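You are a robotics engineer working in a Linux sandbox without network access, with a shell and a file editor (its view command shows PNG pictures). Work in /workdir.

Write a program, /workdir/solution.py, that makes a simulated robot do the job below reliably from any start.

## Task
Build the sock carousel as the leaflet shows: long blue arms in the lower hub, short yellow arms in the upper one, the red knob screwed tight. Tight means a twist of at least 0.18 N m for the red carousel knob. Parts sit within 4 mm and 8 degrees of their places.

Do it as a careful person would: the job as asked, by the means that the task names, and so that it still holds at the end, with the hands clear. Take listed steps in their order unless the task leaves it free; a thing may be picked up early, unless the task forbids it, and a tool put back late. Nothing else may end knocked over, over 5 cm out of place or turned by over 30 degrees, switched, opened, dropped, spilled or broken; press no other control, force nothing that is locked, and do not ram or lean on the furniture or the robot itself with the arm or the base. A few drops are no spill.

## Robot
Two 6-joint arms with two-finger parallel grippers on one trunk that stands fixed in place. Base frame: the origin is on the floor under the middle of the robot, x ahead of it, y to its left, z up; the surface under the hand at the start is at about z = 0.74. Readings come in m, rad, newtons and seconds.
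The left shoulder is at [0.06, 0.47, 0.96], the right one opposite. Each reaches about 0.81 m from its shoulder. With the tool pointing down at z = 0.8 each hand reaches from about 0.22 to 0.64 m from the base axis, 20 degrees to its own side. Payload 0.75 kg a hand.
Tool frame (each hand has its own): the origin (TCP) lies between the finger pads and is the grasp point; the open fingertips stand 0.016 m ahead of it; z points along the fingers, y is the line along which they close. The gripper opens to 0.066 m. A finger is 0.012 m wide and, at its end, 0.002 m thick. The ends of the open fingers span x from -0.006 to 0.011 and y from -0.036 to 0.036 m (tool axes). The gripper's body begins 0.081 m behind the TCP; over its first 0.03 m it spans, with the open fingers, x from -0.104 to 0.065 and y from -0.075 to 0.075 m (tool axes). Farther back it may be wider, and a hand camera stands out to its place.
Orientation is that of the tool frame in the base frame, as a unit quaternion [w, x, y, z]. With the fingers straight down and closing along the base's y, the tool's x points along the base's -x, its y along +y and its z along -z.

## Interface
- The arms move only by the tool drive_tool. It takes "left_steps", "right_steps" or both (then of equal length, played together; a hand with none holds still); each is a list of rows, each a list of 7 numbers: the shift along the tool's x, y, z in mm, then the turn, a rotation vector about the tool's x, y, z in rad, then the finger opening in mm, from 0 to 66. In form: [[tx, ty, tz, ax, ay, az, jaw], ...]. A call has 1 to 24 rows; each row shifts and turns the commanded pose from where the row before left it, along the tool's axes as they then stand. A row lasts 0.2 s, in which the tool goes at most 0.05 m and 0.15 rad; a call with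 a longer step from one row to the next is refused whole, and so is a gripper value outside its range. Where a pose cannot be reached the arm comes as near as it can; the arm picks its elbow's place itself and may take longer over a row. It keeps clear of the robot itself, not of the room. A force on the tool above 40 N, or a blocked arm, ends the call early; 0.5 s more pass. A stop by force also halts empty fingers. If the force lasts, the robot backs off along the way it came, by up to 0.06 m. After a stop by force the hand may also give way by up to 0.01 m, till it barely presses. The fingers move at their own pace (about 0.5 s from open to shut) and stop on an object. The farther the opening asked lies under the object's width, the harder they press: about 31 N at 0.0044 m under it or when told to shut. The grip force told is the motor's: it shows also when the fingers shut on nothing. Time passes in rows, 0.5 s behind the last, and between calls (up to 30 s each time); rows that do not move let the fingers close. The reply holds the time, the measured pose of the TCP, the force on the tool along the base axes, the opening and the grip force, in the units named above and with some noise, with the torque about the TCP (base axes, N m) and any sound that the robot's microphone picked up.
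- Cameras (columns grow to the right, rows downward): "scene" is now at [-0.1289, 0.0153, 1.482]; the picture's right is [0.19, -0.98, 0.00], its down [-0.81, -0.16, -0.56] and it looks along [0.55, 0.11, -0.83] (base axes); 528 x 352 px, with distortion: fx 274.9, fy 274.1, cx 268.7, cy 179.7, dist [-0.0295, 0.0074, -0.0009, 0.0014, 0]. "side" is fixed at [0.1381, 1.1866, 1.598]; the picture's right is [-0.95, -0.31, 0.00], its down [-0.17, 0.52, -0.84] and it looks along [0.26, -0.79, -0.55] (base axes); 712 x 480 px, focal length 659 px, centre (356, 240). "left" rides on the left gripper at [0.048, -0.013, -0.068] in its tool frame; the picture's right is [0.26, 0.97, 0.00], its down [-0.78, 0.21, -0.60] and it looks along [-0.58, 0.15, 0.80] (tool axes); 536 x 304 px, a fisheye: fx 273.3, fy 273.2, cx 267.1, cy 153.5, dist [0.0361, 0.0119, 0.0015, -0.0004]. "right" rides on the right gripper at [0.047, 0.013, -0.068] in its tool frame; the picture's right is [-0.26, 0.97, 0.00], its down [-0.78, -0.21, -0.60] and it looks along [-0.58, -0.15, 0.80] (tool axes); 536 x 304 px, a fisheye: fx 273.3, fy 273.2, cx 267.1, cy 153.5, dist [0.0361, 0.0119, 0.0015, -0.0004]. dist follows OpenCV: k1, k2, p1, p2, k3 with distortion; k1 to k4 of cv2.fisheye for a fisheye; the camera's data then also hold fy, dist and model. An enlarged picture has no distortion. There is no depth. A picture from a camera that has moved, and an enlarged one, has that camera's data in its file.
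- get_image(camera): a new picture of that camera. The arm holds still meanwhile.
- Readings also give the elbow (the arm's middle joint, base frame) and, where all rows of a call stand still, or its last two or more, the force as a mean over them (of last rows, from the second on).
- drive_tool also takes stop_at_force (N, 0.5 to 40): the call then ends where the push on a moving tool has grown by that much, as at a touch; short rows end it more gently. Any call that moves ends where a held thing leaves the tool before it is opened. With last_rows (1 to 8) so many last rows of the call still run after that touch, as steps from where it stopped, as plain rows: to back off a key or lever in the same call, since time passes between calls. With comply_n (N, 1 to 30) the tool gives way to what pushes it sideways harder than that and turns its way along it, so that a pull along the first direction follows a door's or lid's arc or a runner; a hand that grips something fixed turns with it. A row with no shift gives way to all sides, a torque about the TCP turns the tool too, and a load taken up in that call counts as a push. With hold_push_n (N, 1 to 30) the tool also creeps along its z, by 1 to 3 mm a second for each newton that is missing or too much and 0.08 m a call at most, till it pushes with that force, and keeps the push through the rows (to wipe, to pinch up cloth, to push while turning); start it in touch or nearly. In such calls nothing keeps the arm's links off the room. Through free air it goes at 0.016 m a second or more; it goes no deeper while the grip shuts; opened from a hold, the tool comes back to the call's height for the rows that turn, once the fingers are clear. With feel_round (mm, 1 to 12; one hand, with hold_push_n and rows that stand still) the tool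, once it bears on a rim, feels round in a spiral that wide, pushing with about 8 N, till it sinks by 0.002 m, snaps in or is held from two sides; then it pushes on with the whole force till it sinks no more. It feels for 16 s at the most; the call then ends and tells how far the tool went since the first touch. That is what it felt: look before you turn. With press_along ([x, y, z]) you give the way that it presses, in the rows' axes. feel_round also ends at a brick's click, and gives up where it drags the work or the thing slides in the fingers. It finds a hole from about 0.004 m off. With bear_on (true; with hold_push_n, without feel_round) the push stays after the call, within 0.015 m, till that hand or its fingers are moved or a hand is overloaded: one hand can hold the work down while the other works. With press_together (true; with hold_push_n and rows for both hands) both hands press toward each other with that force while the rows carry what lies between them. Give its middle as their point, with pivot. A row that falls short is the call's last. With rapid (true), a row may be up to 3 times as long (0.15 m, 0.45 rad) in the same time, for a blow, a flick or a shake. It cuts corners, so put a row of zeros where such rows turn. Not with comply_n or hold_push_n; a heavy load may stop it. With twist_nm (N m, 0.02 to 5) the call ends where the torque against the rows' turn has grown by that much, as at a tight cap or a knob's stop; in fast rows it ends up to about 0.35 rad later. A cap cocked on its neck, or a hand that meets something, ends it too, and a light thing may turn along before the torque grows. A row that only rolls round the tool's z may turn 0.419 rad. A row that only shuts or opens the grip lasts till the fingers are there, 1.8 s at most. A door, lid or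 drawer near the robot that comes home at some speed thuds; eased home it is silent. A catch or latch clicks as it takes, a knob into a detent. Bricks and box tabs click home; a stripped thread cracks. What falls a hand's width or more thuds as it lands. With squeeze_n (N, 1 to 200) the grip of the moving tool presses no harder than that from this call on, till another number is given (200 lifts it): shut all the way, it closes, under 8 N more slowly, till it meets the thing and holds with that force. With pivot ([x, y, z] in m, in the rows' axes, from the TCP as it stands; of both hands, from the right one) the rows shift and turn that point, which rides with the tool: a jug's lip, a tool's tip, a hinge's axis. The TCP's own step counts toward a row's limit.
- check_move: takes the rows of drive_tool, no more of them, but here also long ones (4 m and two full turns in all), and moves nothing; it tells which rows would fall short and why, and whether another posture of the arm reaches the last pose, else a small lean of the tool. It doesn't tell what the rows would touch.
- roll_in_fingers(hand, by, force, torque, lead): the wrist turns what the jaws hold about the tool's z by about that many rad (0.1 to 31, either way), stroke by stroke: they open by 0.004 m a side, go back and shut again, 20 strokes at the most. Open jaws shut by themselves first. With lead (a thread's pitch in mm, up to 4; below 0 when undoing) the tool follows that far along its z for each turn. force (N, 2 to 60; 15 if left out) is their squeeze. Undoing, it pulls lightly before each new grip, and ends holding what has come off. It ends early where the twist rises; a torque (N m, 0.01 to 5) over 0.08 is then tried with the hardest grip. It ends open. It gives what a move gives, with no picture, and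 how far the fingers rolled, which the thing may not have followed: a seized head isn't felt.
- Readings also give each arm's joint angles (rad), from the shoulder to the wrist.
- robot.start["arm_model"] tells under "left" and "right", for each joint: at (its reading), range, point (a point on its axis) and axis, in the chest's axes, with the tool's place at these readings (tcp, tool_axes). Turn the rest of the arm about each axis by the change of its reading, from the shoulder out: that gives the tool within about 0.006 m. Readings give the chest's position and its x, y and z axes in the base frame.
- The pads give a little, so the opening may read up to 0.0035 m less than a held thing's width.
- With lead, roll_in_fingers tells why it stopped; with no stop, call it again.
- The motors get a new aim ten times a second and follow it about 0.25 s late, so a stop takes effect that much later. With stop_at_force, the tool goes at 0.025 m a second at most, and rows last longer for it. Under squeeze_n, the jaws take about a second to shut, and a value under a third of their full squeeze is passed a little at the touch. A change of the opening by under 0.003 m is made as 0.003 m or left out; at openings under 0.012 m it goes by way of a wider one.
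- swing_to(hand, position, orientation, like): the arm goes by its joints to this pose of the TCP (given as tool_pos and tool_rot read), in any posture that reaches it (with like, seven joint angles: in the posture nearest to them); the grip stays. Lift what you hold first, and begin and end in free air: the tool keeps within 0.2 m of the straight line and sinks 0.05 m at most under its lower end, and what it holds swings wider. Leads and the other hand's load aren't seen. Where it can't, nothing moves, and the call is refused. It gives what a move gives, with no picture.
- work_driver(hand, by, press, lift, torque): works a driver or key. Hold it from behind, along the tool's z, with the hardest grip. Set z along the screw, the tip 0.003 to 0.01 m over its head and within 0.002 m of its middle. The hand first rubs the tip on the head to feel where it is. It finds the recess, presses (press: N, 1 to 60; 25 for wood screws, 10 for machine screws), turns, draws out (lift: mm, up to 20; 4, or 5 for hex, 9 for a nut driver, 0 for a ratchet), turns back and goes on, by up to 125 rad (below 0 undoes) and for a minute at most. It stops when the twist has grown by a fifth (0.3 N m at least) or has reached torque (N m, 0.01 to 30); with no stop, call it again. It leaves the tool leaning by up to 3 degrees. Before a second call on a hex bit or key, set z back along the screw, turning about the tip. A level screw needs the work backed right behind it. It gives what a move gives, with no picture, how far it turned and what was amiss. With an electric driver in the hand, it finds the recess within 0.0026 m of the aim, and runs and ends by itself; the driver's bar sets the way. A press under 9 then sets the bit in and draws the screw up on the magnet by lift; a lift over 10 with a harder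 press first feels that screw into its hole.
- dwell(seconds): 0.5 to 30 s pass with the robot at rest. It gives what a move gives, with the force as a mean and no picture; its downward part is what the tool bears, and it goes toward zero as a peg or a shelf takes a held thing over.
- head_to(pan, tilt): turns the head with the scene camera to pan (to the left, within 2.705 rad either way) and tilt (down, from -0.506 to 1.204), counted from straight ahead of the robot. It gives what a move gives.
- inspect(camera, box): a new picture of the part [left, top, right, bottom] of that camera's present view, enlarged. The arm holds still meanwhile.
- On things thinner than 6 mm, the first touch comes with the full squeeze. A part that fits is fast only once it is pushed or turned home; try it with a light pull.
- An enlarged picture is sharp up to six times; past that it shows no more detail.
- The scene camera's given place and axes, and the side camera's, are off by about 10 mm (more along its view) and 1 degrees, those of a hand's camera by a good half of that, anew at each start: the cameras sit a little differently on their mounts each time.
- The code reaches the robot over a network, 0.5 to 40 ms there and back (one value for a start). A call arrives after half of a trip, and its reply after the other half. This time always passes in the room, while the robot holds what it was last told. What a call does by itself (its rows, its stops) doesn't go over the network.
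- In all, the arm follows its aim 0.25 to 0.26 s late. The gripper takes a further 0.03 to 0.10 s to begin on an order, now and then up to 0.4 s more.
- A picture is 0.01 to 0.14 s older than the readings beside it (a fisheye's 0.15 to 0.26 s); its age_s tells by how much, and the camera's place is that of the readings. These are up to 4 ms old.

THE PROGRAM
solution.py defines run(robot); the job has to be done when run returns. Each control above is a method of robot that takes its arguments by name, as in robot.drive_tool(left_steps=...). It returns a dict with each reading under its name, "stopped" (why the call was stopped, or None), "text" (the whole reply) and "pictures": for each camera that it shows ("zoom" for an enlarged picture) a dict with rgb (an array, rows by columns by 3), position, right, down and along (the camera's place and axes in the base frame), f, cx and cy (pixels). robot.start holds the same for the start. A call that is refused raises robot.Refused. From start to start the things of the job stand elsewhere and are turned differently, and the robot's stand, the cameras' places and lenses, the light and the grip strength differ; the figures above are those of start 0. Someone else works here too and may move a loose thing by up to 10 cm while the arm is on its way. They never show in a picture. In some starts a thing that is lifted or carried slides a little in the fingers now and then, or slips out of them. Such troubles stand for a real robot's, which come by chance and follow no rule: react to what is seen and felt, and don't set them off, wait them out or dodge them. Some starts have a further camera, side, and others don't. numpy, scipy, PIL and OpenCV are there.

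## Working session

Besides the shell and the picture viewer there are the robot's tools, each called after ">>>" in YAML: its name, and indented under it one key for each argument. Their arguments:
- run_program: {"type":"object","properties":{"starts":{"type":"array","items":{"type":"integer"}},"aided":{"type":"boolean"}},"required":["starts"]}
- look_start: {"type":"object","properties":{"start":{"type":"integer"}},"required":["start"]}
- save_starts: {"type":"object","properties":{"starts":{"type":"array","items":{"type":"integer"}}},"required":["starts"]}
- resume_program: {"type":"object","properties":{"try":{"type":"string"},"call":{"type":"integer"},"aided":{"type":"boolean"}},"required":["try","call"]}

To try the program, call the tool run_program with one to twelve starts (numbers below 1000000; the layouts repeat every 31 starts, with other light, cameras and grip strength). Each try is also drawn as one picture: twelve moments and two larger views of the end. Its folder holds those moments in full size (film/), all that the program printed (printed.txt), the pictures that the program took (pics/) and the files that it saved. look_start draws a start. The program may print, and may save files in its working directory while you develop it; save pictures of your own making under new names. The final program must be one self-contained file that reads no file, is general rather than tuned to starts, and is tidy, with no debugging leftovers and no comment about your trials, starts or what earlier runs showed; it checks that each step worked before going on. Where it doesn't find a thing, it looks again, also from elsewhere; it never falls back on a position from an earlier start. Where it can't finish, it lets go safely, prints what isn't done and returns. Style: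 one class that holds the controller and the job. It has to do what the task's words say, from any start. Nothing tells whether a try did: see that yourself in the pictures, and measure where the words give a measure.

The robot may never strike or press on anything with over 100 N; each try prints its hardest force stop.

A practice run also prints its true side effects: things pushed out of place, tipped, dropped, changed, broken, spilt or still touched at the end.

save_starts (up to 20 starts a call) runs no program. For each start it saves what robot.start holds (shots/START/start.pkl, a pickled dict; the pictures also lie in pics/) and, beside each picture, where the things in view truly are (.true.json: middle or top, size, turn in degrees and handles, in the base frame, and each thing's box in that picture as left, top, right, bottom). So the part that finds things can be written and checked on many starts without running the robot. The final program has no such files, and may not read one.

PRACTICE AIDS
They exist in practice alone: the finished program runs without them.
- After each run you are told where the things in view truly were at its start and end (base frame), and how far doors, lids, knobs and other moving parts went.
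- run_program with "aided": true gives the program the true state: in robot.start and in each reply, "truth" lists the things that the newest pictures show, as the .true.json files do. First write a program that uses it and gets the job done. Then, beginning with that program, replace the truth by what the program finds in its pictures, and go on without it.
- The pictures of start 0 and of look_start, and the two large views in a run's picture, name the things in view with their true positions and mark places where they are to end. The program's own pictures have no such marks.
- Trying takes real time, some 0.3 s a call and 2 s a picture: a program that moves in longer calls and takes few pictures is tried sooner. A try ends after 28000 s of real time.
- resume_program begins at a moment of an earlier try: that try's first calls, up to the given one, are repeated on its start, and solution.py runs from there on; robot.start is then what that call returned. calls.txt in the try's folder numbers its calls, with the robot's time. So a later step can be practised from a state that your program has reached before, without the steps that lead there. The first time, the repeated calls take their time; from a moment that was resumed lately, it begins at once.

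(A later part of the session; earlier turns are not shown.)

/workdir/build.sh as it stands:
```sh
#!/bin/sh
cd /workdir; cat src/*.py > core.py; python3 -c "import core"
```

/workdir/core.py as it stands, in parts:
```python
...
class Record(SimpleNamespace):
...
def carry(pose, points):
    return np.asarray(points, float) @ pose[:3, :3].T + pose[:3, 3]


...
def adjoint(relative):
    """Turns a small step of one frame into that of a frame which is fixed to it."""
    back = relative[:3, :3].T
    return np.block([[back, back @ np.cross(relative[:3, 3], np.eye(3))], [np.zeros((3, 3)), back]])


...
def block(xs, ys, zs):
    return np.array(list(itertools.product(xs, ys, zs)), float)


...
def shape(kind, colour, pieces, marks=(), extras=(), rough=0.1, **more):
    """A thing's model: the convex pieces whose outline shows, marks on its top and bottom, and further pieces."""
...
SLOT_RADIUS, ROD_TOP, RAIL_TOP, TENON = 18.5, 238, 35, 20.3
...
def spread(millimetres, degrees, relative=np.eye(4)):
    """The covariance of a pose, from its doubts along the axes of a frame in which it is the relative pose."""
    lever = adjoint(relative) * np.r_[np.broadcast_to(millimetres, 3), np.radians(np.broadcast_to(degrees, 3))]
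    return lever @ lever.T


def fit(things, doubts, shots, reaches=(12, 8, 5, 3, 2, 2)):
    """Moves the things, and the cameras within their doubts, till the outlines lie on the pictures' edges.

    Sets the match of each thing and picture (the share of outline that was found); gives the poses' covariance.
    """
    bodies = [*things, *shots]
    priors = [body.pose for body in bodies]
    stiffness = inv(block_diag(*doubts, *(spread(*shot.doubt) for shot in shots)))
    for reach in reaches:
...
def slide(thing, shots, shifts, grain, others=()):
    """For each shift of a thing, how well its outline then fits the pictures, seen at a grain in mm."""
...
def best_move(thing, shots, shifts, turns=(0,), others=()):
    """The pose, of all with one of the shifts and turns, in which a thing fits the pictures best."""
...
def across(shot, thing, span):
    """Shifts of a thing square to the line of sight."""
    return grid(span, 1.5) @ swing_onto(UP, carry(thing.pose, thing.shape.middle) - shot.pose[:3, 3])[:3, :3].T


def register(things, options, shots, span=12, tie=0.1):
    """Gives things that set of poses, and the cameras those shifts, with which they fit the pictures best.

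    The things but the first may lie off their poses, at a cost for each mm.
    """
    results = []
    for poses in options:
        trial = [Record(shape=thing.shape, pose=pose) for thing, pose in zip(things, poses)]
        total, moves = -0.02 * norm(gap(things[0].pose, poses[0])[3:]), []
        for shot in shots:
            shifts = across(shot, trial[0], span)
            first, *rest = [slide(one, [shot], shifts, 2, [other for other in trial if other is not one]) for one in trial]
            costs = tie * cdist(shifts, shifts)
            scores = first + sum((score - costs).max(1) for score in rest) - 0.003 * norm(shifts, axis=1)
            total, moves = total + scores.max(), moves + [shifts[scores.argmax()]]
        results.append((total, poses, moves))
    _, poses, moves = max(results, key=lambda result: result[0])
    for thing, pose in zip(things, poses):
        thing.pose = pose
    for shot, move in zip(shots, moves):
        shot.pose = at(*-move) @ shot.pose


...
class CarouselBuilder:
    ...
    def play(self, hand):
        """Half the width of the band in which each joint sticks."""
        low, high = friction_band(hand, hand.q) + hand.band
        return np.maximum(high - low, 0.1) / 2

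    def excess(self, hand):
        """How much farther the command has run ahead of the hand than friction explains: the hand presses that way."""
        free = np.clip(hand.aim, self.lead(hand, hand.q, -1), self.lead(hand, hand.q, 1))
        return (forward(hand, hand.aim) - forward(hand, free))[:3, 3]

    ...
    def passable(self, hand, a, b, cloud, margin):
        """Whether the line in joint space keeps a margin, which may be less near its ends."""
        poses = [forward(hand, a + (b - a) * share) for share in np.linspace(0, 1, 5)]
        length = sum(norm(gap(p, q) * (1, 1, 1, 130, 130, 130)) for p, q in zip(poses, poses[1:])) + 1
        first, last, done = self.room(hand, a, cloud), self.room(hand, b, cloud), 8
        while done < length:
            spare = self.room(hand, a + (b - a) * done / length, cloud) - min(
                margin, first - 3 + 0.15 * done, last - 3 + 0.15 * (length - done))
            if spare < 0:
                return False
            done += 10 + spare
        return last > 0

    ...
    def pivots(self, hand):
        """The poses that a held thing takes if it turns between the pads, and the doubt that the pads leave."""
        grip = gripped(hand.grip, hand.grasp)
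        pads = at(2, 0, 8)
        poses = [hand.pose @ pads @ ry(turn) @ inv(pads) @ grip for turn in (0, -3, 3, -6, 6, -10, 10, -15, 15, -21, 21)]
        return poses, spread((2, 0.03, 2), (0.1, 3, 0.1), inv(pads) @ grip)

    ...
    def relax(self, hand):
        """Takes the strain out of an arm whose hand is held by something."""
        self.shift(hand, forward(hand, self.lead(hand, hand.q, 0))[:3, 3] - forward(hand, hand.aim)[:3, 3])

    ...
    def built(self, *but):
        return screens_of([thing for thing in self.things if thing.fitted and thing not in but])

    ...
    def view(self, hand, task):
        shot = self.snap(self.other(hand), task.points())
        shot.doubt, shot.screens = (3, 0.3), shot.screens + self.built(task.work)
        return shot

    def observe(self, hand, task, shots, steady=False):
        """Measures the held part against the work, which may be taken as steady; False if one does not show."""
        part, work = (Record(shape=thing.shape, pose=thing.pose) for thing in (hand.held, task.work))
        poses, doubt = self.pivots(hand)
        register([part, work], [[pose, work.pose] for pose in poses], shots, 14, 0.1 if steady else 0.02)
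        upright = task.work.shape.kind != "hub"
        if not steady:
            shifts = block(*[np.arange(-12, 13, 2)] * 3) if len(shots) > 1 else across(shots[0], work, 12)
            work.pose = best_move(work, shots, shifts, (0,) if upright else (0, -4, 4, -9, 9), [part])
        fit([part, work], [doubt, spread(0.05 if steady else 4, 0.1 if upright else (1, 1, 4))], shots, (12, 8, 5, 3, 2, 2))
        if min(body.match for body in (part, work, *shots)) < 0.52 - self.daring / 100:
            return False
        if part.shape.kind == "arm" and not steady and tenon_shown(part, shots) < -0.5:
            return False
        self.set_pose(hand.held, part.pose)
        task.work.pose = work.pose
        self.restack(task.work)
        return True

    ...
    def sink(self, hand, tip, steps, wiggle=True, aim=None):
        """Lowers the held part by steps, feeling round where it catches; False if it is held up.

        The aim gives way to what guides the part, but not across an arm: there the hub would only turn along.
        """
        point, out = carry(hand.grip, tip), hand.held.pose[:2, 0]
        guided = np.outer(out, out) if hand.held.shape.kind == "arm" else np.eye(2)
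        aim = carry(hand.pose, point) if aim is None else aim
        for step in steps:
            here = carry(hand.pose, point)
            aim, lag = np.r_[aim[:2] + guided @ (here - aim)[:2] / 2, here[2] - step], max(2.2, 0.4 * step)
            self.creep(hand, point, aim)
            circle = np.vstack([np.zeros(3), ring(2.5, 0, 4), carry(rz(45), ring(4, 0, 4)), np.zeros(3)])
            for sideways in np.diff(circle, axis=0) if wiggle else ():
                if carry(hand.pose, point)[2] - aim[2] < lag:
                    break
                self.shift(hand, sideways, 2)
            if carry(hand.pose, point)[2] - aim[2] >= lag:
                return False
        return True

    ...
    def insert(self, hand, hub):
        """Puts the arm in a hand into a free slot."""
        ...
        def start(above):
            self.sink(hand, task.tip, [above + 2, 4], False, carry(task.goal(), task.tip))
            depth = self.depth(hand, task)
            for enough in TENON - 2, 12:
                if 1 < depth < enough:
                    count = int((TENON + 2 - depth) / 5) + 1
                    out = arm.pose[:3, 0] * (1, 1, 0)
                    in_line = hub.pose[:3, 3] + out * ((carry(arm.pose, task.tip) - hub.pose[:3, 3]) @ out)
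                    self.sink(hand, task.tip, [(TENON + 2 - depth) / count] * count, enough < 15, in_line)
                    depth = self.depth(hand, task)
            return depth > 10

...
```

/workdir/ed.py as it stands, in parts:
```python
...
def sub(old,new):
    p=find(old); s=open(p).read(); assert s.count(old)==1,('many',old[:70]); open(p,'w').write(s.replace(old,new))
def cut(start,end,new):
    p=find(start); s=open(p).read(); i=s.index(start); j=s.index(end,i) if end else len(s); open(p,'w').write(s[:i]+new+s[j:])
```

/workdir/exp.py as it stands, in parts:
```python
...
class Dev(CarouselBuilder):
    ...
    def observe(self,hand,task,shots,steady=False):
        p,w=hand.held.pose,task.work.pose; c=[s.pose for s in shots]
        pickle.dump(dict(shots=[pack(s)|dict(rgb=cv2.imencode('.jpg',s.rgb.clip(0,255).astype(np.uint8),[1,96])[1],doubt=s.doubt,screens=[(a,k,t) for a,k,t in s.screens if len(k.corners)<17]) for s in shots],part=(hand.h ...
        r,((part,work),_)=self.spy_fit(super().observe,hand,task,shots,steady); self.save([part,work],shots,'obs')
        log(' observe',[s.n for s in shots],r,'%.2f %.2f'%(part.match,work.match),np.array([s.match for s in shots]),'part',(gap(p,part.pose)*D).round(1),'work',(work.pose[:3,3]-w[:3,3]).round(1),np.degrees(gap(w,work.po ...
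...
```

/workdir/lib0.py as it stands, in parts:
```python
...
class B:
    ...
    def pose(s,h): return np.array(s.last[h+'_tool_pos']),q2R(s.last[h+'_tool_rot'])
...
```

```bash
cd /workdir; grep -n "observe \[166\]" runs/029_start77/log.txt; n=$(grep -n "observe \[166\]" runs/029_start77/log.txt | cut -d: -f1); sed -n "$((n-20)),$((n+3))p" runs/029_start77/log.txt | cut -c1-230; sed -n 158,200p src/70_handling.py
```

```text
613: observe [166] False 0.07 0.52 [0.34] part [-0.7 -0.  11.8 -0.  22.2  0. ] work [-0.  0.  0.] [-0.3 -1.   1.5] cam [ 0.9 -7.4 -1.9] sep 0 tip [ -6.2  -0.1 -24.6]
  creep [ -0.8  -0.7 -10. ] cmd [ -2.    0.8 -15.9] -> [0.4 0.2 0.5] F [2.3, -2.4, 3.3] ex 0.3
 observe [159, 160] False 0.75 0.38 [0.59 0.51] part [ 0.7  0.  -0.6  0.   0.6 -0. ] work [-2.1 -5.4 -0.7] [ -0.4  -1.  -11.8] cam [-8.2 -4.4 -3.6] [-6.6 -3.9  0.5] sep 57 tip [1.4 1.9 6.5]
 observe [161] True 0.92 0.76 [0.84] part [ 0.6  0.  -0.3  0.   0.2 -0. ] work [ 2.1 -2.2  0.1] [-0.3 -0.7 -0.2] cam [-6.6 -3.4  1.5] sep 0 tip [4.2 2.6 6.2]
  creep [ 4.5 -1.8  4.8] cmd [ 7.8 -2.2 10.4] -> [-1.5 -0.2 -3.2] F [-7.9, 10.8, -2.6] ex 0.0
 observe [162, 163] True 0.94 0.80 [0.85 0.91] part [-0.4  0.  -0.3  0.  -0.1 -0. ] work [-1.3 -2.9  1.4] [-0.2 -0.3  0.1] cam [-7.6 -5.1  2.7] [-7.1 -5.2  0.5] sep 43 tip [-0.5 -5.  13.4]
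  creep [-4.4 -2.2 -7.5] cmd [ -7.6  -2.  -12.8] -> [ 0.8 -0.2  1.4] F [2.5, -3.9, 3.0] ex 1.0
  creep [ 0.8 -0.2 -0.6] cmd [ 4.1 -0.6  4.3] -> [ 0.6 -0.5 -0.4] F [-6.8, 10.2, -1.9] ex 0.2
  creep [ 0.6 -0.5 -1.4] cmd [ 0.6 -0.7 -1.2] -> [ 0.   0.1 -0.9] F [-7.5, 10.8, -1.8] ex 0.5
  creep [ 0.   0.1 -5.9] cmd [ -1.    2.3 -11.5] -> [-0.6  0.7 -0.8] F [0.7, -1.9, 5.6] ex 2.2
  creep [-0.3  0.3 -4. ] cmd [-0.2  0.5 -5.6] -> [-0.7  0.9 -3.6] F [-1.2, -1.9, 12.2] ex 6.1
 sink False 6.2 of 9.9 extra calls 0
 observe [164] True 0.86 0.92 [0.88] part [ 0.8  0.  -0.4 -0.  -0.4 -0. ] work [ 0. -0. -0.] [0.  0.2 1.7] cam [-7.3 -4.5  1. ] sep 0 tip [-0.5 -0.5 -2.2]
  creep [ 0.2  0.1 -4. ] cmd [ 0.5  0.3 -4. ] -> [-0.1  0.5 -3.9] F [-1.7, -0.1, 13.6] ex 9.6
 sink False 0.3 of 20.1 extra calls -4
 observe [165] True 0.78 0.92 [0.84] part [ 0.9 -0.   0.4 -0.  -0.   0. ] work [ 0. -0. -0.] [-0.1  0.1 -1. ] cam [-8.2 -3.6  1.3] sep 0 tip [ 0.2  0.1 -2.4]
  creep [ 0.4  0.3 -5. ] cmd [ 0.4  0.3 -5. ] -> [ 0.1  0.6 -5. ] F [-3.1, 2.4, 13.5] ex 13.6
  creep [ 0.5 -0.6 -5. ] cmd [  1.3   0.4 -15.4] -> [-0.  -0.7  4.5] F [-4.7, 4.2, 11.6] ex 16.2
  creep [-0.2 -0.4 -5. ] cmd [-2.2 -1.7 -5. ] -> [-0.5 -0.1 -3.7] F [-4.7, 5.5, 14.3] ex 19.0
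  creep [ 0.2 -1.3 -5. ] cmd [ -1.3  -1.5 -13.7] -> [-0.2 -0.1 -0.4] F [-5.6, 7.5, 16.2] ex 21.4
 sink True 26.6 of 20.0 extra calls 4
 observe [166] False 0.07 0.52 [0.34] part [-0.7 -0.  11.8 -0.  22.2  0. ] work [-0.  0.  0.] [-0.3 -1.   1.5] cam [ 0.9 -7.4 -1.9] sep 0 tip [ -6.2  -0.1 -24.6]
  glide left [401. -65. 998.] miss [-0.2 -0.7  0.3] [ 0.2 -0.  -0. ] q [-58.  40.  60.   3.  36.  -3.] F [-0.6, 1.1, -5.3] w 7.0
 observe [167] False 0.04 0.87 [0.31] part [-0.8 -0.  11.5 -0.  21.3  0. ] work [ 6.  -0.1 -1.9] [ 0.1 -0.4 -2.6] cam [-3.3 -3.8 -0.1] sep 0 tip [-4.7 -0.9 39.4]
 observe [168] False 0.04 0.77 [0.5] part [-1.1 -0.   8.3 -0.  15.3  0. ] work [-1.7  2.1 -2.6] [ 0.3  0.4 -2.9] cam [-7.3 -4.  -1.1] sep 0 tip [-3.5 -1.  39.5]
            self.refit(hand, hand.held, 2)

    def relax(self, hand):
        """Takes the strain out of an arm whose hand is held by something."""
        self.shift(hand, forward(hand, self.lead(hand, hand.q, 0))[:3, 3] - forward(hand, hand.aim)[:3, 3])

    def let_go(self, hand, spare=11):
        """Opens the hand and takes it away."""
        hand.held = None
        self.set_jaw(hand, min(66, hand.width + spare))
        self.withdraw(hand)

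    def withdraw(self, hand):
        """Takes the open hand away from a thing by the way that has most room."""
        cloud, tool = self.obstacles(hand), hand.pose
        level = unit(tool[:3, 2] * (1, 1, 0))
        goals = [tool @ at(z=-50), at(z=45) @ tool, at(z=25) @ tool @ at(z=-35), at(*(15 * UP - 50 * level)) @ tool,
                 tool @ at(z=-25), at(z=25) @ tool]
        ways = [self.sweep(hand, hand.q, goal, cloud, hand.jaw) for goal in goals]
        rooms = [min(room, 5) + self.clearance(hand, end, cloud, 0, None, 15) / 5 - 0.1 * k for k, (room, end) in enumerate(ways)]
        self.glide(hand, goals[int(np.argmax(rooms))])

    def free_spots(self, hand, thing):
        """Poses in which a thing would rest freely on the table or a board, the best first."""
        spots = block(self.front[0] + np.arange(50, 330, 20), np.arange(-540, 541, 20), (0,))
        reach = norm((spots - hand.shoulder)[:, :2], axis=1)
        merits = np.minimum(self.off_way(spots), 280) + np.minimum(spots[:, 0] - self.front[0], 110) / 2 - np.abs(reach - 400) / 4
        spots, merits = spots[reach < 600], merits[reach < 600]
        taken = self.obstacles(hand, other=self.park_posture(self.other(hand)))
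        tree, found = cKDTree(taken[(taken[:, 2] > TABLE + BOARD_TOP + 7) & (taken[:, 2] < TABLE + 250), :2]), []
        for (attitude, cost), bearing in itertools.product(attitudes(thing.shape, hand.grip), range(0, 360, 30)):
            rest = rz(bearing) @ attitude
            points = (spots[:, None] + carry(rest, thing.shape.key[::3]) * (1.1, 1.1, 1)).reshape(-1, 3)
            room = tree.query(points[:, :2], distance_upper_bound=45)[0].reshape(len(spots), -1).min(1)
            levels = (self.floor(points) + 100 * ~self.on_table(points, 30)).reshape(len(spots), -1)
            found += [(merits[k] + min(room[k], 45) - cost, at(*spots[k, :2], levels[k, 0]) @ rest)
                      for k in np.flatnonzero((room > 10) & (np.ptp(levels, axis=1) == 0) & (levels[:, 0] < STAND_TOP))]
        return [pose for _, pose in sorted(found, key=lambda option: -option[0])]

    def put_down(self, hand):
        """Sets what a hand holds on a free spot."""
        thing, cloud = hand.held, self.obstacles(hand, other=self.park_posture(self.other(hand)))
        for pose in self.free_spots(hand, thing)[::1 + self.daring // 5]:
```

```bash
cd /workdir; cat > /tmp/e.py <<'EOF'
import sys; sys.path.insert(0,'/workdir')
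from ed import *
sub('''        shot.doubt, shot.screens = (3, 0.3), shot.screens + self.built(task.work)
        return shot
''','''        shot.doubt, shot.screens = (3, 0.3), shot.screens + self.built(task.work, *task.work.arms.values())
        return shot
''')
cut('''        part, work = (Record(shape=thing.shape, pose=thing.pose) for thing in (hand.held, task.work))''','''            return False
        if part.shape.kind == "arm" and not steady''','''        part, work, *arms = (Record(shape=thing.shape, pose=thing.pose)
                             for thing in (hand.held, task.work, *task.work.arms.values()))
        poses, doubt = self.pivots(hand)
        register([part, work], [[pose, work.pose] for pose in poses], shots, 14, 0.1 if steady else 0.02, arms)
        upright = task.work.shape.kind != "hub"
        if not steady:
            shifts = block(*[np.arange(-12, 13, 2)] * 3) if len(shots) > 1 else across(shots[0], work, 12)
            work.pose = best_move(work, shots, shifts, (0,) if upright or arms else (0, -4, 4, -9, 9), [part, *arms])
        for arm in arms:
            arm.pose = work.pose @ inv(task.work.pose) @ arm.pose
        doubts = [doubt, with_arms(work, spread(0.05 if steady else 4, 0.1 if upright else (1, 1, 4)), arms)]
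        fit([part, work, *arms], doubts, shots, (20, 12, 8, 5, 3, 2, 2)[not arms:])
        if min(body.match for body in (part, work, *shots)) < (0.35 if steady else 0.52 - self.daring / 100):
''')
sub('''def fit(things, doubts''','''def with_arms(hub, doubt, arms):
    """The covariance of the poses of a hub and of the arms that sit in its slots with some play."""
    lever = np.vstack([adjoint(inv(hub.pose) @ body.pose) for body in (hub, *arms)])
    return lever @ doubt @ lever.T + block_diag(np.zeros((6, 6)), *[spread((0.4, 0.4, 1.5), 1.5)] * len(arms))


def fit(things, doubts''')
sub('def register(things, options, shots, span=12, tie=0.1):','def register(things, options, shots, span=12, tie=0.1, others=()):')
sub('''            first, *rest = [slide(one, [shot], shifts, 2, [other for other in trial if other is not one]) for one in trial]
''','''            first, *rest = [slide(one, [shot], shifts, 2, [other for other in (*trial, *others) if other is not one])
                            for one in trial]
''')
sub('''            for enough in TENON - 2, 12:
                if 1 < depth < enough:
''','''            for enough, wiggle in (TENON - 2, False), (12, True):
                if 1 < depth < enough:
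                    if wiggle:
                        self.relax(hand)
''')
sub("* count, enough < 15, in_line)","* count, wiggle, in_line)")
sub('''        point, out = carry(hand.grip, tip), hand.held.pose[:2, 0]
        guided = np.outer(out, out) if hand.held.shape.kind == "arm" else np.eye(2)
''','''        point, out = carry(hand.grip, tip), hand.held.pose[:2, 0]
        guided, most = (np.outer(out, out), 10) if hand.held.shape.kind == "arm" else (np.eye(2), np.inf)
''')
sub('''            if carry(hand.pose, point)[2] - aim[2] >= lag:
                return False''','''            if carry(hand.pose, point)[2] - aim[2] >= lag or norm(self.excess(hand)) > most:
                return False''')
EOF
cat ed.py; python3 /tmp/e.py; ./build.sh; sed -n '/def observe/,/def leaves_room/p' core.py
sed -i 's/r,((part,work),_)=self.spy_fit(super().observe,hand,task,shots,steady); self.save(\[part,work\],shots/r,((part,work,*arms),_)=self.spy_fit(super().observe,hand,task,shots,steady); self.save([part,work,*arms],shots/' exp.py; grep -c "part,work,\*arms" exp.py
```

```text
import glob
def find(old):
    hits=[p for p in sorted(glob.glob('/workdir/src/*.py')) if old in open(p).read()]
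    assert len(hits)==1,(hits,old[:70]); return hits[0]
def sub(old,new):
    p=find(old); s=open(p).read(); assert s.count(old)==1,('many',old[:70]); open(p,'w').write(s.replace(old,new))
def cut(start,end,new):
    p=find(start); s=open(p).read(); i=s.index(start); j=s.index(end,i) if end else len(s); open(p,'w').write(s[:i]+new+s[j:])
    def observe(self, hand, task, shots, steady=False):
        """Measures the held part against the work, which may be taken as steady; False if one does not show."""
        part, work, *arms = (Record(shape=thing.shape, pose=thing.pose)
                             for thing in (hand.held, task.work, *task.work.arms.values()))
        poses, doubt = self.pivots(hand)
        register([part, work], [[pose, work.pose] for pose in poses], shots, 14, 0.1 if steady else 0.02, arms)
        upright = task.work.shape.kind != "hub"
        if not steady:
            shifts = block(*[np.arange(-12, 13, 2)] * 3) if len(shots) > 1 else across(shots[0], work, 12)
            work.pose = best_move(work, shots, shifts, (0,) if upright or arms else (0, -4, 4, -9, 9), [part, *arms])
        for arm in arms:
            arm.pose = work.pose @ inv(task.work.pose) @ arm.pose
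        doubts = [doubt, with_arms(work, spread(0.05 if steady else 4, 0.1 if upright else (1, 1, 4)), arms)]
        fit([part, work, *arms], doubts, shots, (20, 12, 8, 5, 3, 2, 2)[not arms:])
        if min(body.match for body in (part, work, *shots)) < (0.35 if steady else 0.52 - self.daring / 100):
            return False
        if part.shape.kind == "arm" and not steady and tenon_shown(part, shots) < -0.5:
            return False
        self.set_pose(hand.held, part.pose)
        task.work.pose = work.pose
        self.restack(task.work)
        return True

    def leaves_room(self, hand, task):
1
```

```bash
cd /workdir; for r in 77 83 88 85; do echo == $r; grep -n -B7 -E "cannot be handed|straight move is out|was missed|missed" runs/029_start$r/log.txt | cut -c1-250; done
```

```text
== 77
721-  glide left [463. 461. 796.] miss [-0.7 -0.1  0.1] [ 0.  -0.2 -0.3] q [  -2.   37.   97.    1.   45. -167.] F [-0.1, -1.3, 1.9] w 39.4
722-  creep [-0.8 -0.1 -4.9] cmd [-3.8 -0.5 -6.4] -> [ 0.7 -0.3  0.7] F [2.3, 1.2, 4.2] ex 0.6
723-  creep [ 0.7 -0.3 -8.3] cmd [ 6.4 -0.5 -5.4] -> [ 0.9 -0.   1. ] F [-7.4, 0.4, 2.2] ex 1.8
724-  creep [ 0.9 -0.  -7. ] cmd [ 1.   0.9 -7. ] -> [0.3 0.1 0. ] F [-7.2, -0.1, 1.5] ex 1.5
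725-  jaw left (0, 200) 18.9 30.2 [ 0.7  0.1 -0.6]
726-  glide left [464. 461. 819.] miss [ 2.4 -0.2  2.1] [-0.   0.5  0.2] q [  -2.   35.   96.    1.   49. -167.] F [-2.5, 0.5, -5.2] w 18.9
727- grip 204 [ 1.   0.1 -0.1 -0.9 -0.2  0.1]
728:PRINT Setback: the knob cannot be handed over. ['set_knob', 'onto_rod', 'fetch', 'hand_over', 'meeting', 'meeting', 'meeting']
--
745-  creep [ 0.4  0.5 -8.1] cmd [ 1.5  2.5 -8. ] -> [-0.1  0.1  0.2] F [-6.5, -1.3, 2.0] ex 0.8
746-  creep [-0.1  0.1 -7.8] cmd [ -6.2   0.5 -10.8] -> [-1.6 -0.5 -0.4] F [2.7, 0.1, 2.8] ex 1.9
747-  creep [-1.6 -0.5 -1.4] cmd [-1.6 -2.6 -1.4] -> [ 1.2 -0.1  0.7] F [3.9, 0.7, 3.0] ex 0.6
748-  creep [ 1.2 -0.1  0.7] cmd [ 5.1 -0.2  3.5] -> [ 0.7 -0.3 -0.2] F [-9.1, 0.8, 1.3] ex 0.8
749-  jaw left (0, 200) 18.9 29.9 [ 0.5 -0.4 -0.2]
750-  glide left [458. 461. 818.] miss [-0.6 -0.3  1.5] [-0.1 -0.3  0.2] q [-2. 34. 97.  1. 49. 44.] F [-1.7, 0.3, -5.0] w 18.9
751- grip 213 [-0.   0.1 -1.4  0.3  0.2 -0. ]
752:PRINT Setback: the knob cannot be handed over. ['set_knob', 'onto_rod', 'fetch', 'hand_over', 'meeting', 'meeting', 'meeting']
== 83
348-  creep [ 0.4 -0.2 -5. ] cmd [-3.1 -3.7 -9.8] -> [-0.2 -0.5  1.1] F [-5.8, -2.7, 4.7] ex 1.4
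349-  creep [-0.1 -0.3 -5. ] cmd [-0.1 -0.3 -5. ] -> [-0.7 -0.8 -1.4] F [-3.4, -3.1, 6.2] ex 1.1
350-  creep [-0.4 -0.4 -5. ] cmd [-0.4 -0.4 -5. ] -> [-0.5 -0.3 -2.9] F [-2.7, -0.6, 6.3] ex 1.9
351- sink True 19.8 of 19.9 extra calls 2
352- observe [93] True 1.00 0.77 [0.89] part [ 1.2 -0.  16.3  0.  12.9  0. ] work [ 0. -0. -0.] [-0.5  0.1  1.1] cam [ 0.9  1.4 -0.4] sep 0 tip [-3.4  0.4 -3.7]
353-  glide right [ 369. -176.  880.] miss [0.3 0.8 0. ] [-0.2 -0.3  0. ] q [ 41.  20. 129. -12. -26.   5.] F [-1.4, -0.8, -6.4] w 6.7
354- observe [94] True 0.99 0.89 [0.95] part [-0.1  0.   0.   0.   0.  -0. ] work [ 0.1 -0.3  0.7] [ 1.8 -1.   2.1] cam [1.  1.5 0.1] sep 0 tip [-1.6  1.9 27.1]
355:PRINT Setback: a straight move is out of reach. ['add_arm', 'insert', 'enter', 'align', 'glide']
== 88
548-  creep [ 0.3  0.7 -9.5] cmd [ 0.2  0.4 -8.8] -> [ 0.1 -1.  -0.1] F [3.4, 4.3, 3.4] ex 3.4
549- observe [151, 152] True 0.84 0.70 [0.77 0.76] part [ 0.5  0.  -0.2  0.  -0.  -0. ] work [-1.3  5.1 -0.6] [-0.4  0.2 -0.2] cam [ 4.1  4.9 -6.3] [-1.4  5.  -2.9] sep 60 tip [4.5 3.  8.1]
550-  creep [-0.2  4.6 -2.6] cmd [ 0.1  6.7 -7.6] -> [-0.9  0.2  2.3] F [-5.8, -13.0, -2.6] ex 0.0
551-  creep [-0.9  0.2  0.3] cmd [-1.5 -0.9  4.1] -> [ 0.2 -0.2  0.1] F [-7.0, -11.6, -4.6] ex 0.0
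552-  creep [ 0.2 -0.2 -5.9] cmd [ 2.6 -2.  -4.9] -> [-0.7 -0.  -2.8] F [3.6, 5.5, 3.8] ex 4.9
553- sink False 3.1 of 9.9 extra calls -1
554- observe [153] True 0.90 0.77 [0.85] part [-0.8 -0.  -1.5 -0.  -0.1  0. ] work [-0.  0.  0.] [ 0.2 -0.  -0.2] cam [ 0.5  5.3 -5. ] sep 0 tip [-1.3  0.9 -0.8]
555:PRINT Setback: a straight move is out of reach. ['add_arm', 'insert', 'enter', 'lift_clear', 'glide']
== 85
438- refused right [ 35.  41.  83. -21.  19.  48.] -> [ 33.  23. 116. -44. -30. -30.] [ 430. -150.  930.] room 60 other [-54.  -3. 118.  36.  28. -51.]
439-  glide left [ 399. -106.  910.] miss [-0.3 -0.9  0.6] [0.1 0.2 0.3] q [-52.  56.  52. -48.  38.  21.] F [-9.1, 11.0, 0.8] w 26.9
440-  creep [-0.2 -4.7 -2.6] cmd [-0.2 -4.8 -2.6] -> [-0.7 -0.3 -0.8] F [-9.6, 11.4, 0.0] ex 1.4
441-  creep [-0.5 -7.3 -6.6] cmd [-0.1 -7.4 -6.4] -> [-0.1  0.7  0.9] F [-9.2, 11.2, 1.3] ex 0.9
442-  creep [-0.1 -5.2 -4.2] cmd [-0.1 -5.2 -4.2] -> [ 0.4 -0.6 -0.7] F [-8.7, 10.7, 1.0] ex 1.4
443-  jaw left (0, 200) 10.1 19.9 [ 0.6 -1.1 -0.7]
444-  glide left [399. -84. 927.] miss [0.6 0.4 1.5] [ 0.1 -0.   0.1] q [-50.  51.  58. -50.  39.  23.] F [8.5, -11.1, -1.7] w 28.0
445:PRINT Setback: the yellow arm was missed. ['add_arm', 'fetch', 'hand_over', 'take']
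```

```bash
cd /workdir; sed -n 1,138p src/70_handling.py; sed -n 196,340p src/70_handling.py
```

```text
    # ------------------------------------------------------------------------ taking and leaving

    def fine(self, hand, pose):
        """The posture for a tool pose if the arm can be guided finely in it; an empty hand plans with a reserve."""
        reserve = 0 if hand.held else 3
        q = inverse(hand, pose, 4 + reserve)
        return q if q is not None and abs(q[4]) > 12 + reserve and q[2] > 21 + 2 * reserve else None

    def sweep(self, hand, q, goal, cloud, jaw):
        """The least room along a straight move, and the posture at its end."""
        path = self.line(hand, q, goal, 10)
        if path is None:
            return -np.inf, q
        return min(self.clearance(hand, step, cloud, jaw, None, 8) for step in path), path[-1]

    def way_to(self, hand, q, cloud, jaw):
        """The best straight approach to a posture: its room (endless if it is no bottleneck) and where it begins."""
        tool, enough, best = forward(hand, q), self.clearance(hand, q, cloud, jaw, None, 5) - 1, (-np.inf, None)
        for back in at(z=42) @ tool, tool @ at(z=-50), at(z=35) @ tool @ at(z=-30), tool @ at(z=-75):
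            room, above = self.sweep(hand, q, back, cloud, jaw)
            if room > best[0] and above[4] * np.sign(q[4]) > 8 and self.clearance(hand, above, cloud, jaw, None, 8) > 6:
                if room > enough:
                    return np.inf, above
                best = room, above
        return best

    def reach_for(self, hand, thing, grasp, cloud):
        """How to get to a grasp and lift the thing: the room there is, the opening and the posture before it."""
        tool = thing.pose @ grasp.tool
        q, least = inverse(hand, tool, 6), max(0.3 - self.daring / 7, -2)
        if q is None or abs(q[4]) < 8 or self.clearance(hand, q, cloud, grasp.width + 5, None, 8) < least:
            return None
        own = carry(thing.pose, thing.shape.points)
        for jaw in sorted({min(66, grasp.width + spare) for spare in (20, 13, 9)}, reverse=True):
            room = min(self.clearance(hand, q, cloud, gape, None, 8) for gape in (jaw, grasp.width + 5, grasp.width))
            if room < least or self.clearance(hand, q, own, jaw, None, 8) < least + 0.2:
                continue
            if not self.other(hand).held and self.sweep(hand, q, at(z=45) @ tool, cloud, grasp.width)[0] < least:
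                return None
            way, above = self.way_to(hand, q, np.vstack([cloud, own]), jaw)
            if way > least:
                room = min(room, way)
                cost = 60 / (max(room, 0) + 1) - 60 / 9 - 20 * min(room, 0) + 25 * (jaw < min(66, grasp.width + 13))
                return Record(hand=hand, grasp=grasp, room=room, jaw=jaw, above=above, q=q, cost=cost)
        return None

    def choose_grasp(self, hand, thing, later):
        """The best way to take a thing, given what each grasp will cost later; None if there is none."""
        other, choice = self.other(hand), grasps(thing.name)
        cloud = self.obstacles(hand, [thing], other.q if other.held else self.park_posture(other))
        tools = thing.pose @ np.array([grasp.tool for grasp in choice])
        ends = (tools @ np.c_[LOW_CORNERS, np.ones(len(LOW_CORNERS))].T).transpose(0, 2, 1)[..., :3].reshape(-1, 3)
        clear = (ends[:, 2] > self.floor(ends)).reshape(len(choice), -1).all(1)
        options = []
        for k in np.flatnonzero(clear & (norm(tools[:, :3, 3] - hand.shoulder, axis=1) < 800)):
            q = inverse(hand, tools[k], 6)
            if q is not None:
                cost = choice[k].cost + later(hand, choice[k]) + strain(q) / 2 + max(48 - q[2], 0)
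                options.append((cost + self.daring * self.random.random(), choice[k]))
        best, least = None, np.inf
        for cost, grasp in sorted(options, key=lambda option: option[0]):
            if cost >= least:
                break
            plan = self.reach_for(hand, thing, grasp, cloud)
            if plan and cost + plan.cost < least:
                plan.cost += cost
                best, least = plan, plan.cost
        return best

    def approach(self, hand, tool, via):
        """Brings the empty hand from a place before a pose to it; gives how far it stays off."""
        tip, back = np.array([0.0, 0, 10]), unit(via - tool[:3, 3])
        self.glide(hand, at(*back * 22) @ tool)

        def error(rest):
            return worth_mending(hand, carry(tool, tip) + back * rest - carry(hand.pose, tip))

        for rest in 17, 8, 0:
            for again in range(2 if rest else 4):
                self.creep(hand, tip, carry(hand.pose, tip) + error(rest - bool(again)))
                blocked = (error(rest) + self.excess(hand)) @ back < -10
                if blocked or norm(error(rest)) < 1.5:
                    break
            if blocked or norm(error(rest)) > 6:
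                break
        return norm(error(0))

    def glance(self, hand, thing):
        """Looks whether a thing is still where the hand is about to take it, and refines its pose."""
        shot = self.snap(hand, carry(thing.pose, thing.shape.key), 18)
        shot.screens += screens_of([other for other in self.things + self.boards if other is not thing])
        shot.doubt, seen = (0.2, 0.05), Record(shape=thing.shape, pose=thing.pose)
        if self.locate(seen, shot, 13, doubt=((2, 2, 0.03), (0.03, 0.03, 1))) > 0.5:
            self.set_pose(thing, seen.pose)
        elif seen.score < -8 and self.daring < 10 and not thing.fitted:
            raise RuntimeError("the %s is no longer in its place" % thing.name)

    def set_pose(self, thing, pose):
        thing.pose = pose
        for hand in self.hands:
            if hand.held is thing:
                hand.grip = inv(hand.pose) @ pose

    def bottom_out(self, hand, thing, grasp):
        """Lets fingertips that would hold by little sink on, as far as what the thing lies on allows."""
        deeper, tip = thing.pose[:3, :3] @ grasp.deeper, np.array([0.0, 0, 16])
        others = np.vstack([carry(other.pose, other.shape.points) for other in self.things if other is not thing])
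        room = room_round(hand_bodies(grasp.width), carry(inv(at(*deeper) @ hand.pose), others), 8)
        if room > 0 and norm(self.excess(hand)) < 4:
            self.creep(hand, tip, carry(hand.pose, tip) + deeper)
        excess = self.excess(hand)
        if norm(excess) > 4:
            self.shift(hand, 2.5 * unit(excess) - excess)

    def take(self, thing, plan, squeeze=200):
        """Closes a hand on a thing."""
        hand = plan.hand
        self.set_jaw(hand, max(plan.jaw, 40))
        self.travel(hand, plan.above)
        if self.other(hand).held is not thing:
            self.glance(hand, thing)
        elif thing.shape.kind != "arm":
            self.refit(hand, thing, 0.5)
        hand.jaw = plan.jaw
        tool = thing.pose @ plan.grasp.tool
        if self.approach(hand, tool, tool[:3, 3] + (forward(hand, plan.above) - forward(hand, plan.q))[:3, 3]) < 4:
            if plan.grasp.deeper.any():
                self.bottom_out(hand, thing, plan.grasp)
            self.set_jaw(hand, 0, squeeze)
            if abs(hand.width - plan.grasp.width + 1.2) < 3:
                hand.held, hand.grip = thing, gripped(inv(hand.pose) @ thing.pose, plan.grasp)
                hand.span, hand.grasp = hand.width, plan.grasp
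                return
            self.set_jaw(hand, plan.jaw)
        self.glide(hand, forward(hand, plan.above))
        raise RuntimeError("the %s was missed" % thing.name)


    def put_down(self, hand):
        """Sets what a hand holds on a free spot."""
        thing, cloud = hand.held, self.obstacles(hand, other=self.park_posture(self.other(hand)))
        for pose in self.free_spots(hand, thing)[::1 + self.daring // 5]:
            q = self.fine(hand, at(z=4) @ pose @ inv(hand.grip))
            if q is not None and strain(q) < 20 + self.daring and self.clearance(hand, q, cloud, hand.width, None, 8) > 0.5:
                room, above = self.sweep(hand, q, at(z=46) @ forward(hand, q), cloud, min(66, hand.width + 11))
                if room > 2:
                    self.travel(hand, above)
                    self.glide(hand, at(z=8) @ forward(hand, q))
                    self.sink(hand, thing.shape.middle, [5, 4, 3, 3, 3, 3, 4], False)
                    self.relax(hand)
                    return self.let_go(hand)
        raise RuntimeError("no place to put the %s down" % thing.name)

    # ------------------------------------------------------------------------ fetching

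    def takeovers(self, grip, width, wanted, margin=10):
        """Those of the wanted grasps, with their costs, that leave room for a hand which holds the thing."""
        points = carry(inv(grip), hand_points(min(66, width + 11)))
        return ((cost, grasp) for cost, grasp in wanted
                if room_round(hand_bodies(min(66, grasp.width + 20)), carry(grasp.grip, points), 12) > margin)

    def wanted(self, hand, thing, later):
        """The plain grasps that suit what a hand is to do later, the best first."""
        costs = [(later(hand, grasp), grasp) for grasp in grasps(thing.name) if not grasp.cost]
        return sorted((option for option in costs if option[0] < np.inf), key=lambda option: option[0])

    def nearest_first(self, thing):
        return sorted(self.hands, key=lambda hand: norm(hand.shoulder - carry(thing.pose, thing.shape.middle)))

    def plan_take(self, thing, later=lambda hand, grasp: 0):
        """How the nearer hand, or else the other one, takes a thing; None if neither can."""
        points = carry(thing.pose, thing.shape.points)
        self.sag = np.clip(self.sag + (points[:, 2] - self.floor(points)).min(), -5, 0)
        return next(filter(None, (self.choose_grasp(hand, thing, later) for hand in self.nearest_first(thing))), None)

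    def plan_fetch(self, thing, later):
        """Which hand takes a thing and how, and which one has it in the end and how; None if there is no way."""
        plan = self.plan_take(thing, later)
        if plan:
            return Record(**vars(plan), last=plan.hand, final=plan.grasp)
        wanted = functools.cache(lambda hand: self.wanted(self.other(hand), thing, later))
        found = {}

        def takeover(hand, grasp):
            if (hand, grasp.style) not in found:
                found[hand, grasp.style] = next(self.takeovers(grasp.grip, grasp.width, wanted(hand)[:150]), (np.inf, None))
            return found[hand, grasp.style]

        plan = self.plan_take(thing, lambda hand, grasp: takeover(hand, grasp)[0])
        return plan and Record(**vars(plan), last=self.other(plan.hand), final=takeover(plan.hand, plan.grasp)[1])

    def pick_up(self, thing, plan):
        if plan is None:
            raise RuntimeError("the %s cannot be taken" % thing.name)
        self.take(thing, plan)
        self.glide(plan.hand, at(z=45) @ plan.hand.pose, free=False)
        self.sag = 0
        self.measure_grip(plan.hand)
        return plan.hand

    def fetch(self, thing, later, first=lambda plan: None):
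        """Picks a loose part up, after what its plan needs first; gives the hand that then holds it as later suits."""
        for _ in range(2):
            self.examine_or_miss(thing)
            plan = self.plan_fetch(thing, later)
            if plan:
                first(plan)
                self.pick_up(thing, plan)
                if plan.last is not plan.hand:
                    self.hand_over(plan.hand, plan.last, later)
                return plan.last
            self.move_aside(thing)
        raise RuntimeError("the %s cannot be taken the right way" % thing.name)

    def move_aside(self, thing):
        """Takes a part in any way and sets it on a free spot; if it lies under the arms, it turns these away first."""
        plan, middle = self.plan_take(thing), carry(thing.pose, thing.shape.middle)
        for hub in self.stack():
            if plan is None and hub.arms and norm((middle - hub.pose[:3, 3])[:2]) < 250:
                self.find_turn(self.left, hub)
                turn = wrap(heading(middle - hub.pose[:3, 3]) + 36 - heading(hub.pose[:3, 0]), 72)
                if abs(turn) > 6:
                    self.turn_hub(hub, turn)
                plan = self.plan_take(thing)
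        self.put_down(self.pick_up(thing, plan))

    def examine_or_miss(self, thing):
        if not self.examine(thing):
            self.miss(thing, "is not where it was")

    def meeting(self, giver, taker, later, margin=10):
        """The posture in which a hand best offers its part to the other one, with a margin between them if it can."""
        thing, options = giver.held, []
        wanted = self.takeovers(giver.grip, giver.width, self.wanted(taker, thing, later), margin)
        wanted = list(itertools.islice(wanted, 10))
        places = block(self.front[0] + np.array([70, 140]), (-150, -60, 60, 170), (930, 1040))
        for place, bearing, lean, roll in itertools.product(places, (-15, 20, 55, 90), (35, 65, 95), range(0, 360, 30)):
            tool = at(*place) @ rz(-bearing * giver.side) @ ry(180 - lean) @ rz(roll)
            q = inverse(giver, tool, 10)
            for cost, grasp in wanted if q is not None else ():
                other = self.fine(taker, tool @ giver.grip @ grasp.tool)
                if other is not None:
                    cost += strain(other) + strain(q) / 2 + place[2] / 20 + self.daring * self.random.random()
                    options.append((cost, q, grasp))
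        own, best = self.obstacles(giver, other=self.park_posture(taker)), (0, None)
        free = (option[1:] for option in sorted(options, key=lambda option: option[0]) if self.room(giver, option[1], own) > 30)
        for q, grasp in itertools.islice(free, 120):
            offered = Record(shape=thing.shape, pose=forward(giver, q) @ giver.grip)
            plan = self.reach_for(taker, offered, grasp, self.obstacles(taker, [thing], q))
            if plan and plan.room > best[0] + 0.5:
                best = plan.room, q
            if best[0] > 7:
                break
        if best[1] is None and margin < 7:
            raise RuntimeError("the %s cannot be handed over" % thing.name)
        return self.meeting(giver, taker, later, margin - 2.5) if best[1] is None else best[1]

    def hand_over(self, giver, taker, later):
        thing = giver.held
        self.travel(giver, self.meeting(giver, taker, later))
        self.measure_grip(giver)
        shot = self.look(taker, carry(thing.pose, thing.shape.key), 190, heading(taker.shoulder - thing.pose[:3, 3]), 25, 20,
                         screens=self.screens(giver))
        seen = Record(shape=thing.shape, pose=thing.pose)
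        if shot:
            poses, doubt = self.pivots(giver)
            believed, shot.doubt = shot.pose, (2, 0.1)
            register([seen], [[pose] for pose in poses], [shot])
            fit([seen], [doubt], [shot], (10, 7, 5, 3, 2))
            if seen.match > 0.5:
                self.set_pose(thing, believed @ inv(shot.pose) @ seen.pose)
        plan = self.choose_grasp(taker, thing, lambda hand, grasp: later(hand, grasp) + 10 * grasp.cost)
        if plan is None:
            raise RuntimeError("the %s cannot be taken over" % thing.name)
        self.take(thing, plan)
        self.let_go(giver, 16)
        self.measure_grip(taker)
        self.park(giver)
```

```bash
cd /workdir; awk '/STEP 17/,/STEP 18/' runs/029_start77/log.txt | grep -v creep | cut -c1-220 | head -60; cat t16.py | head -20
```

```text
STEP 17 setting the knob on the rod
 examine 201 knob 0.99 [461.3 460.9 769.4] hd -0 tilt 179
plan knob [461. 461. 769.] ('left', 'right', (3, 180, 6), (20, 25, 6), 'room 8.0 cost 1', array([  -2.,   40.,   98.,    1.,   42., -167.])) 0.9s
 locate 203 knob 0.87 89 [463.29 461.06 769.38] [ 2.   -0.21  0.03 -0.    0.   -0.02]
  glide left [463. 461. 796.] miss [-0.7 -0.1  0.1] [ 0.  -0.2 -0.3] q [  -2.   37.   97.    1.   45. -167.] F [-0.1, -1.3, 1.9] w 39.4
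  jaw left (0, 200) 18.9 30.2 [ 0.7  0.1 -0.6]
  glide left [464. 461. 819.] miss [ 2.4 -0.2  2.1] [-0.   0.5  0.2] q [  -2.   35.   96.    1.   49. -167.] F [-2.5, 0.5, -5.2] w 18.9
 grip 204 [ 1.   0.1 -0.1 -0.9 -0.2  0.1]
PRINT Setback: the knob cannot be handed over. ['set_knob', 'onto_rod', 'fetch', 'hand_over', 'meeting', 'meeting', 'meeting']
  glide left [462. 460. 785.] miss [ 0.5 -0.   1.2] [-0.   0.2  0.1] q [  -2.   39.   97.    1.   45. -168.] F [2.4, -0.1, 3.2] w 18.9
 sink False 10.0 of 25.0 extra calls -3
  glide left [462. 459. 826.] miss [ 2.4 -0.6  1.7] [-0.1  0.3  0.3] q [  -2.   34.   95.    1.   52. -168.] F [-1.4, 0.3, -4.4] w 29.8
PUT knob [461. 461. 771.] tilt 179
 locate 205 foot 0.68 24 [ 434.16 -110.14  740.09] [-2.59 -2.04  0.09  0.01 -0.01 -0.  ]
 find_turn 206 [0.32 1.   0.9  0.81 0.38 0.38] [6.5 6.7 6.8 5.4 4.7 8. ]
 find_turn 208 [0.26 0.94 0.95 0.88 0.75 0.93] [47.8 48.9 47.2 47.5 49.1 48.2]
 examine 210 knob 1.00 [458.  461.1 769.2] hd -1 tilt 178
plan knob [458. 461. 769.] ('left', 'right', (3, 180, 6), (20, 25, 6), 'room 8.0 cost 1', array([-2., 39., 99.,  1., 40., 44.])) 1.1s
 locate 212 knob 0.87 85 [458.12 461.18 769.21] [ 0.12 -0.04  0.   -0.   -0.    0.03]
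  glide left [458. 461. 796.] miss [ 0.8 -0.3 -0.3] [-0.1 -0.1 -0.2] q [-2. 36. 99.  1. 44. 44.] F [1.8, -0.3, 2.8] w 39.8
  jaw left (0, 200) 18.9 29.9 [ 0.5 -0.4 -0.2]
  glide left [458. 461. 818.] miss [-0.6 -0.3  1.5] [-0.1 -0.3  0.2] q [-2. 34. 97.  1. 49. 44.] F [-1.7, 0.3, -5.0] w 18.9
 grip 213 [-0.   0.1 -1.4  0.3  0.2 -0. ]
PRINT Setback: the knob cannot be handed over. ['set_knob', 'onto_rod', 'fetch', 'hand_over', 'meeting', 'meeting', 'meeting']
  glide left [462. 460. 783.] miss [ 0.2 -0.1  0. ] [-0.2 -0.1  0. ] q [-1. 39. 96. -0. 45. 44.] F [1.7, -0.1, 2.8] w 18.9
 sink False 10.5 of 25.0 extra calls -4
  glide left [463. 461. 823.] miss [1.4 0.  2. ] [-0.1 -0.3  0.4] q [-1. 35. 94.  0. 53. 43.] F [-2.0, -0.6, -5.4] w 29.9
PUT knob [461. 461. 770.] tilt 179
 locate 214 foot 0.71 28 [ 434.25 -110.13  740.11] [-2.5  -2.04  0.11  0.01 -0.01 -0.  ]
 find_turn 215 [0.31 0.94 0.91 0.79 0.38 0.41] [7.4 6.7 6.8 5.4 4.7 7.9]
 find_turn 217 [0.26 0.95 0.95 0.88 0.74 0.93] [48.8 49.  47.2 47.5 49.2 48.3]
 examine 219 knob 1.00 [460.5 460.3 769.6] hd -1 tilt 180
plan knob [461. 460. 770.] ('left', 'right', (3, 180, 6), (20, 25, 6), 'room 8.0 cost 1', array([-1., 40., 97., -0., 42., 59.])) 1.0s
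 locate 221 knob 0.84 80 [460.95 461.02 769.63] [ 0.41 -0.68  0.   -0.    0.    0.01]
  glide left [461. 461. 797.] miss [0.2 0.3 0. ] [-0.1 -0.   0.2] q [-1. 37. 97. -0. 46. 59.] F [2.8, -0.7, 3.1] w 39.9
  jaw left (0, 200) 17.5 29.9 [ 0.7 -0.2 -0.5]
  glide left [462. 461. 819.] miss [ 1.3 -0.5  0.2] [-0.1 -0.2  0.2] q [-1. 35. 96.  0. 50. 59.] F [-1.4, 0.0, -5.5] w 17.5
 grip 222 [ 0.5  1.  -0.4 -0.2  0.2  0. ]
meeting [-16.  30. 102.  76. -82. -16.] [ 422.  170. 1040.] 4.1s
 refused swing_to it found no way there; nothing moved
 refused left [-1. 35. 96.  0. 50. 59.] -> [ -8.  32.  99.  38. -16.  21.] [612. 354. 927.] room 60 other [-14. -17. 112.   0.  75.   1.]
 grip 223 [-0.4  0.3 -0.2 -0.1  0.  -0. ]
 refused swing_to it found no way there; nothing moved
 refused right [ 62.  46.  27.  -5.  70. -20.] -> [ 63.  30.  81.  14. -36.  48.] [ 373.   73. 1166.] room 60 other [-16.  29. 102.  76. -82. -16.]
 refused swing_to it found no way there; nothing moved
 refused right [62. 38. 53.  3. 17. 15.] -> [ 63.  30.  81.  14. -36.  48.] [ 373.   73. 1166.] room 60 other [-16.  29. 102.  76. -82. -16.]
 grip 225 [-3.3 -2.1 -2.2  0.2 -0.2  0. ]
  glide right [ 403.  123. 1038.] miss [-0.5  0.9 -1.9] [ 0.2  0.  -0.3] q [ 62.  51.  71.  10. -47.  53.] F [-4.9, -8.6, 0.6] w 48.8
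  jaw right (0, 200) 28.4 29.9 [ 0.9  0.7 -0.2]
  glide left [ 419.  220. 1042.] miss [-0.9  0.2 -0.5] [-0.  -0.   0.3] q [ -8.  29. 105.  81. -88. -16.] F [8.9, -2.1, -3.2] w 33.5
 grip 226 [-0.2 -0.1 -0.5 -0.4  0.6  0. ]
enter right knob cost=1.0 q=[43. 19. 86.  3. 35. -3.] fall=0 low=[43. 21. 90.  3. 29. -3.]
  glide right [ 434. -111. 1025.] miss [-0.4 -0.4 -0.2] [ 0.1  0.2 -0.1] q [43. 19. 86.  3. 35. -3.] F [0.2, 1.3, 2.8] w 28.6
 refused swing_to it found no way there; nothing moved
 refused left [-29.  12. 100. -21.   6. -56.] -> [ -72.   41.   89.  -40.  -65. -113.] [ 347.  -53. 1049.] room 35 other [43. 19. 86.  3. 35. -3.]
 refused swing_to it found no way there; nothing moved
 refused left [-51.  27.  95. -31. -30. -84.] -> [ -72.   41.   89.  -40.  -65. -113.] [ 347.  -53. 1049.] room 35 other [43. 19. 86.  3. 35. -3.]
 observe [227] True 1.00 0.92 [0.95] part [-0.4  0.3 -0.4  0.7 -0.   0. ] work [ 0.5 -1.6  3.7] [ 0.  0. -0.] cam [ 5.4  2.8 -0.6] sep 0 tip [ 1.2  1.  18.1]
 observe [228, 229] True 0.78 0.81 [0.63 0.93] part [-0.4  0.2  0.   0.3  0.5  0. ] work [-2.2 -1.4 -0.9] [ 0. -0. -0.] cam [ 6.2  0.9 -3.3] [ 3.4  1.4 -0.8] sep 49 tip [ 0.6 -1.2 11.5]
 sink True 3.9 of 6.4 extra calls 0
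from exp import *
core.print=print
def load(run,k):
    b,_=pickle.load(open(f'runs/{run}/cp_{k}.pkl','rb'))
    for t in b.things+b.boards+b.lost: t.shape=SHAPES[t.name]
    if not hasattr(b,'sides'):
        s=pickle.load(open(f'runs/{run}/scene.pkl','rb')); shot=unpack(s); shot.pose=b.eye; shot.screens=s['screens']; b.find_table_edges(shot)
    b.settled=getattr(b,'settled',b.site is not None)
    return b
```

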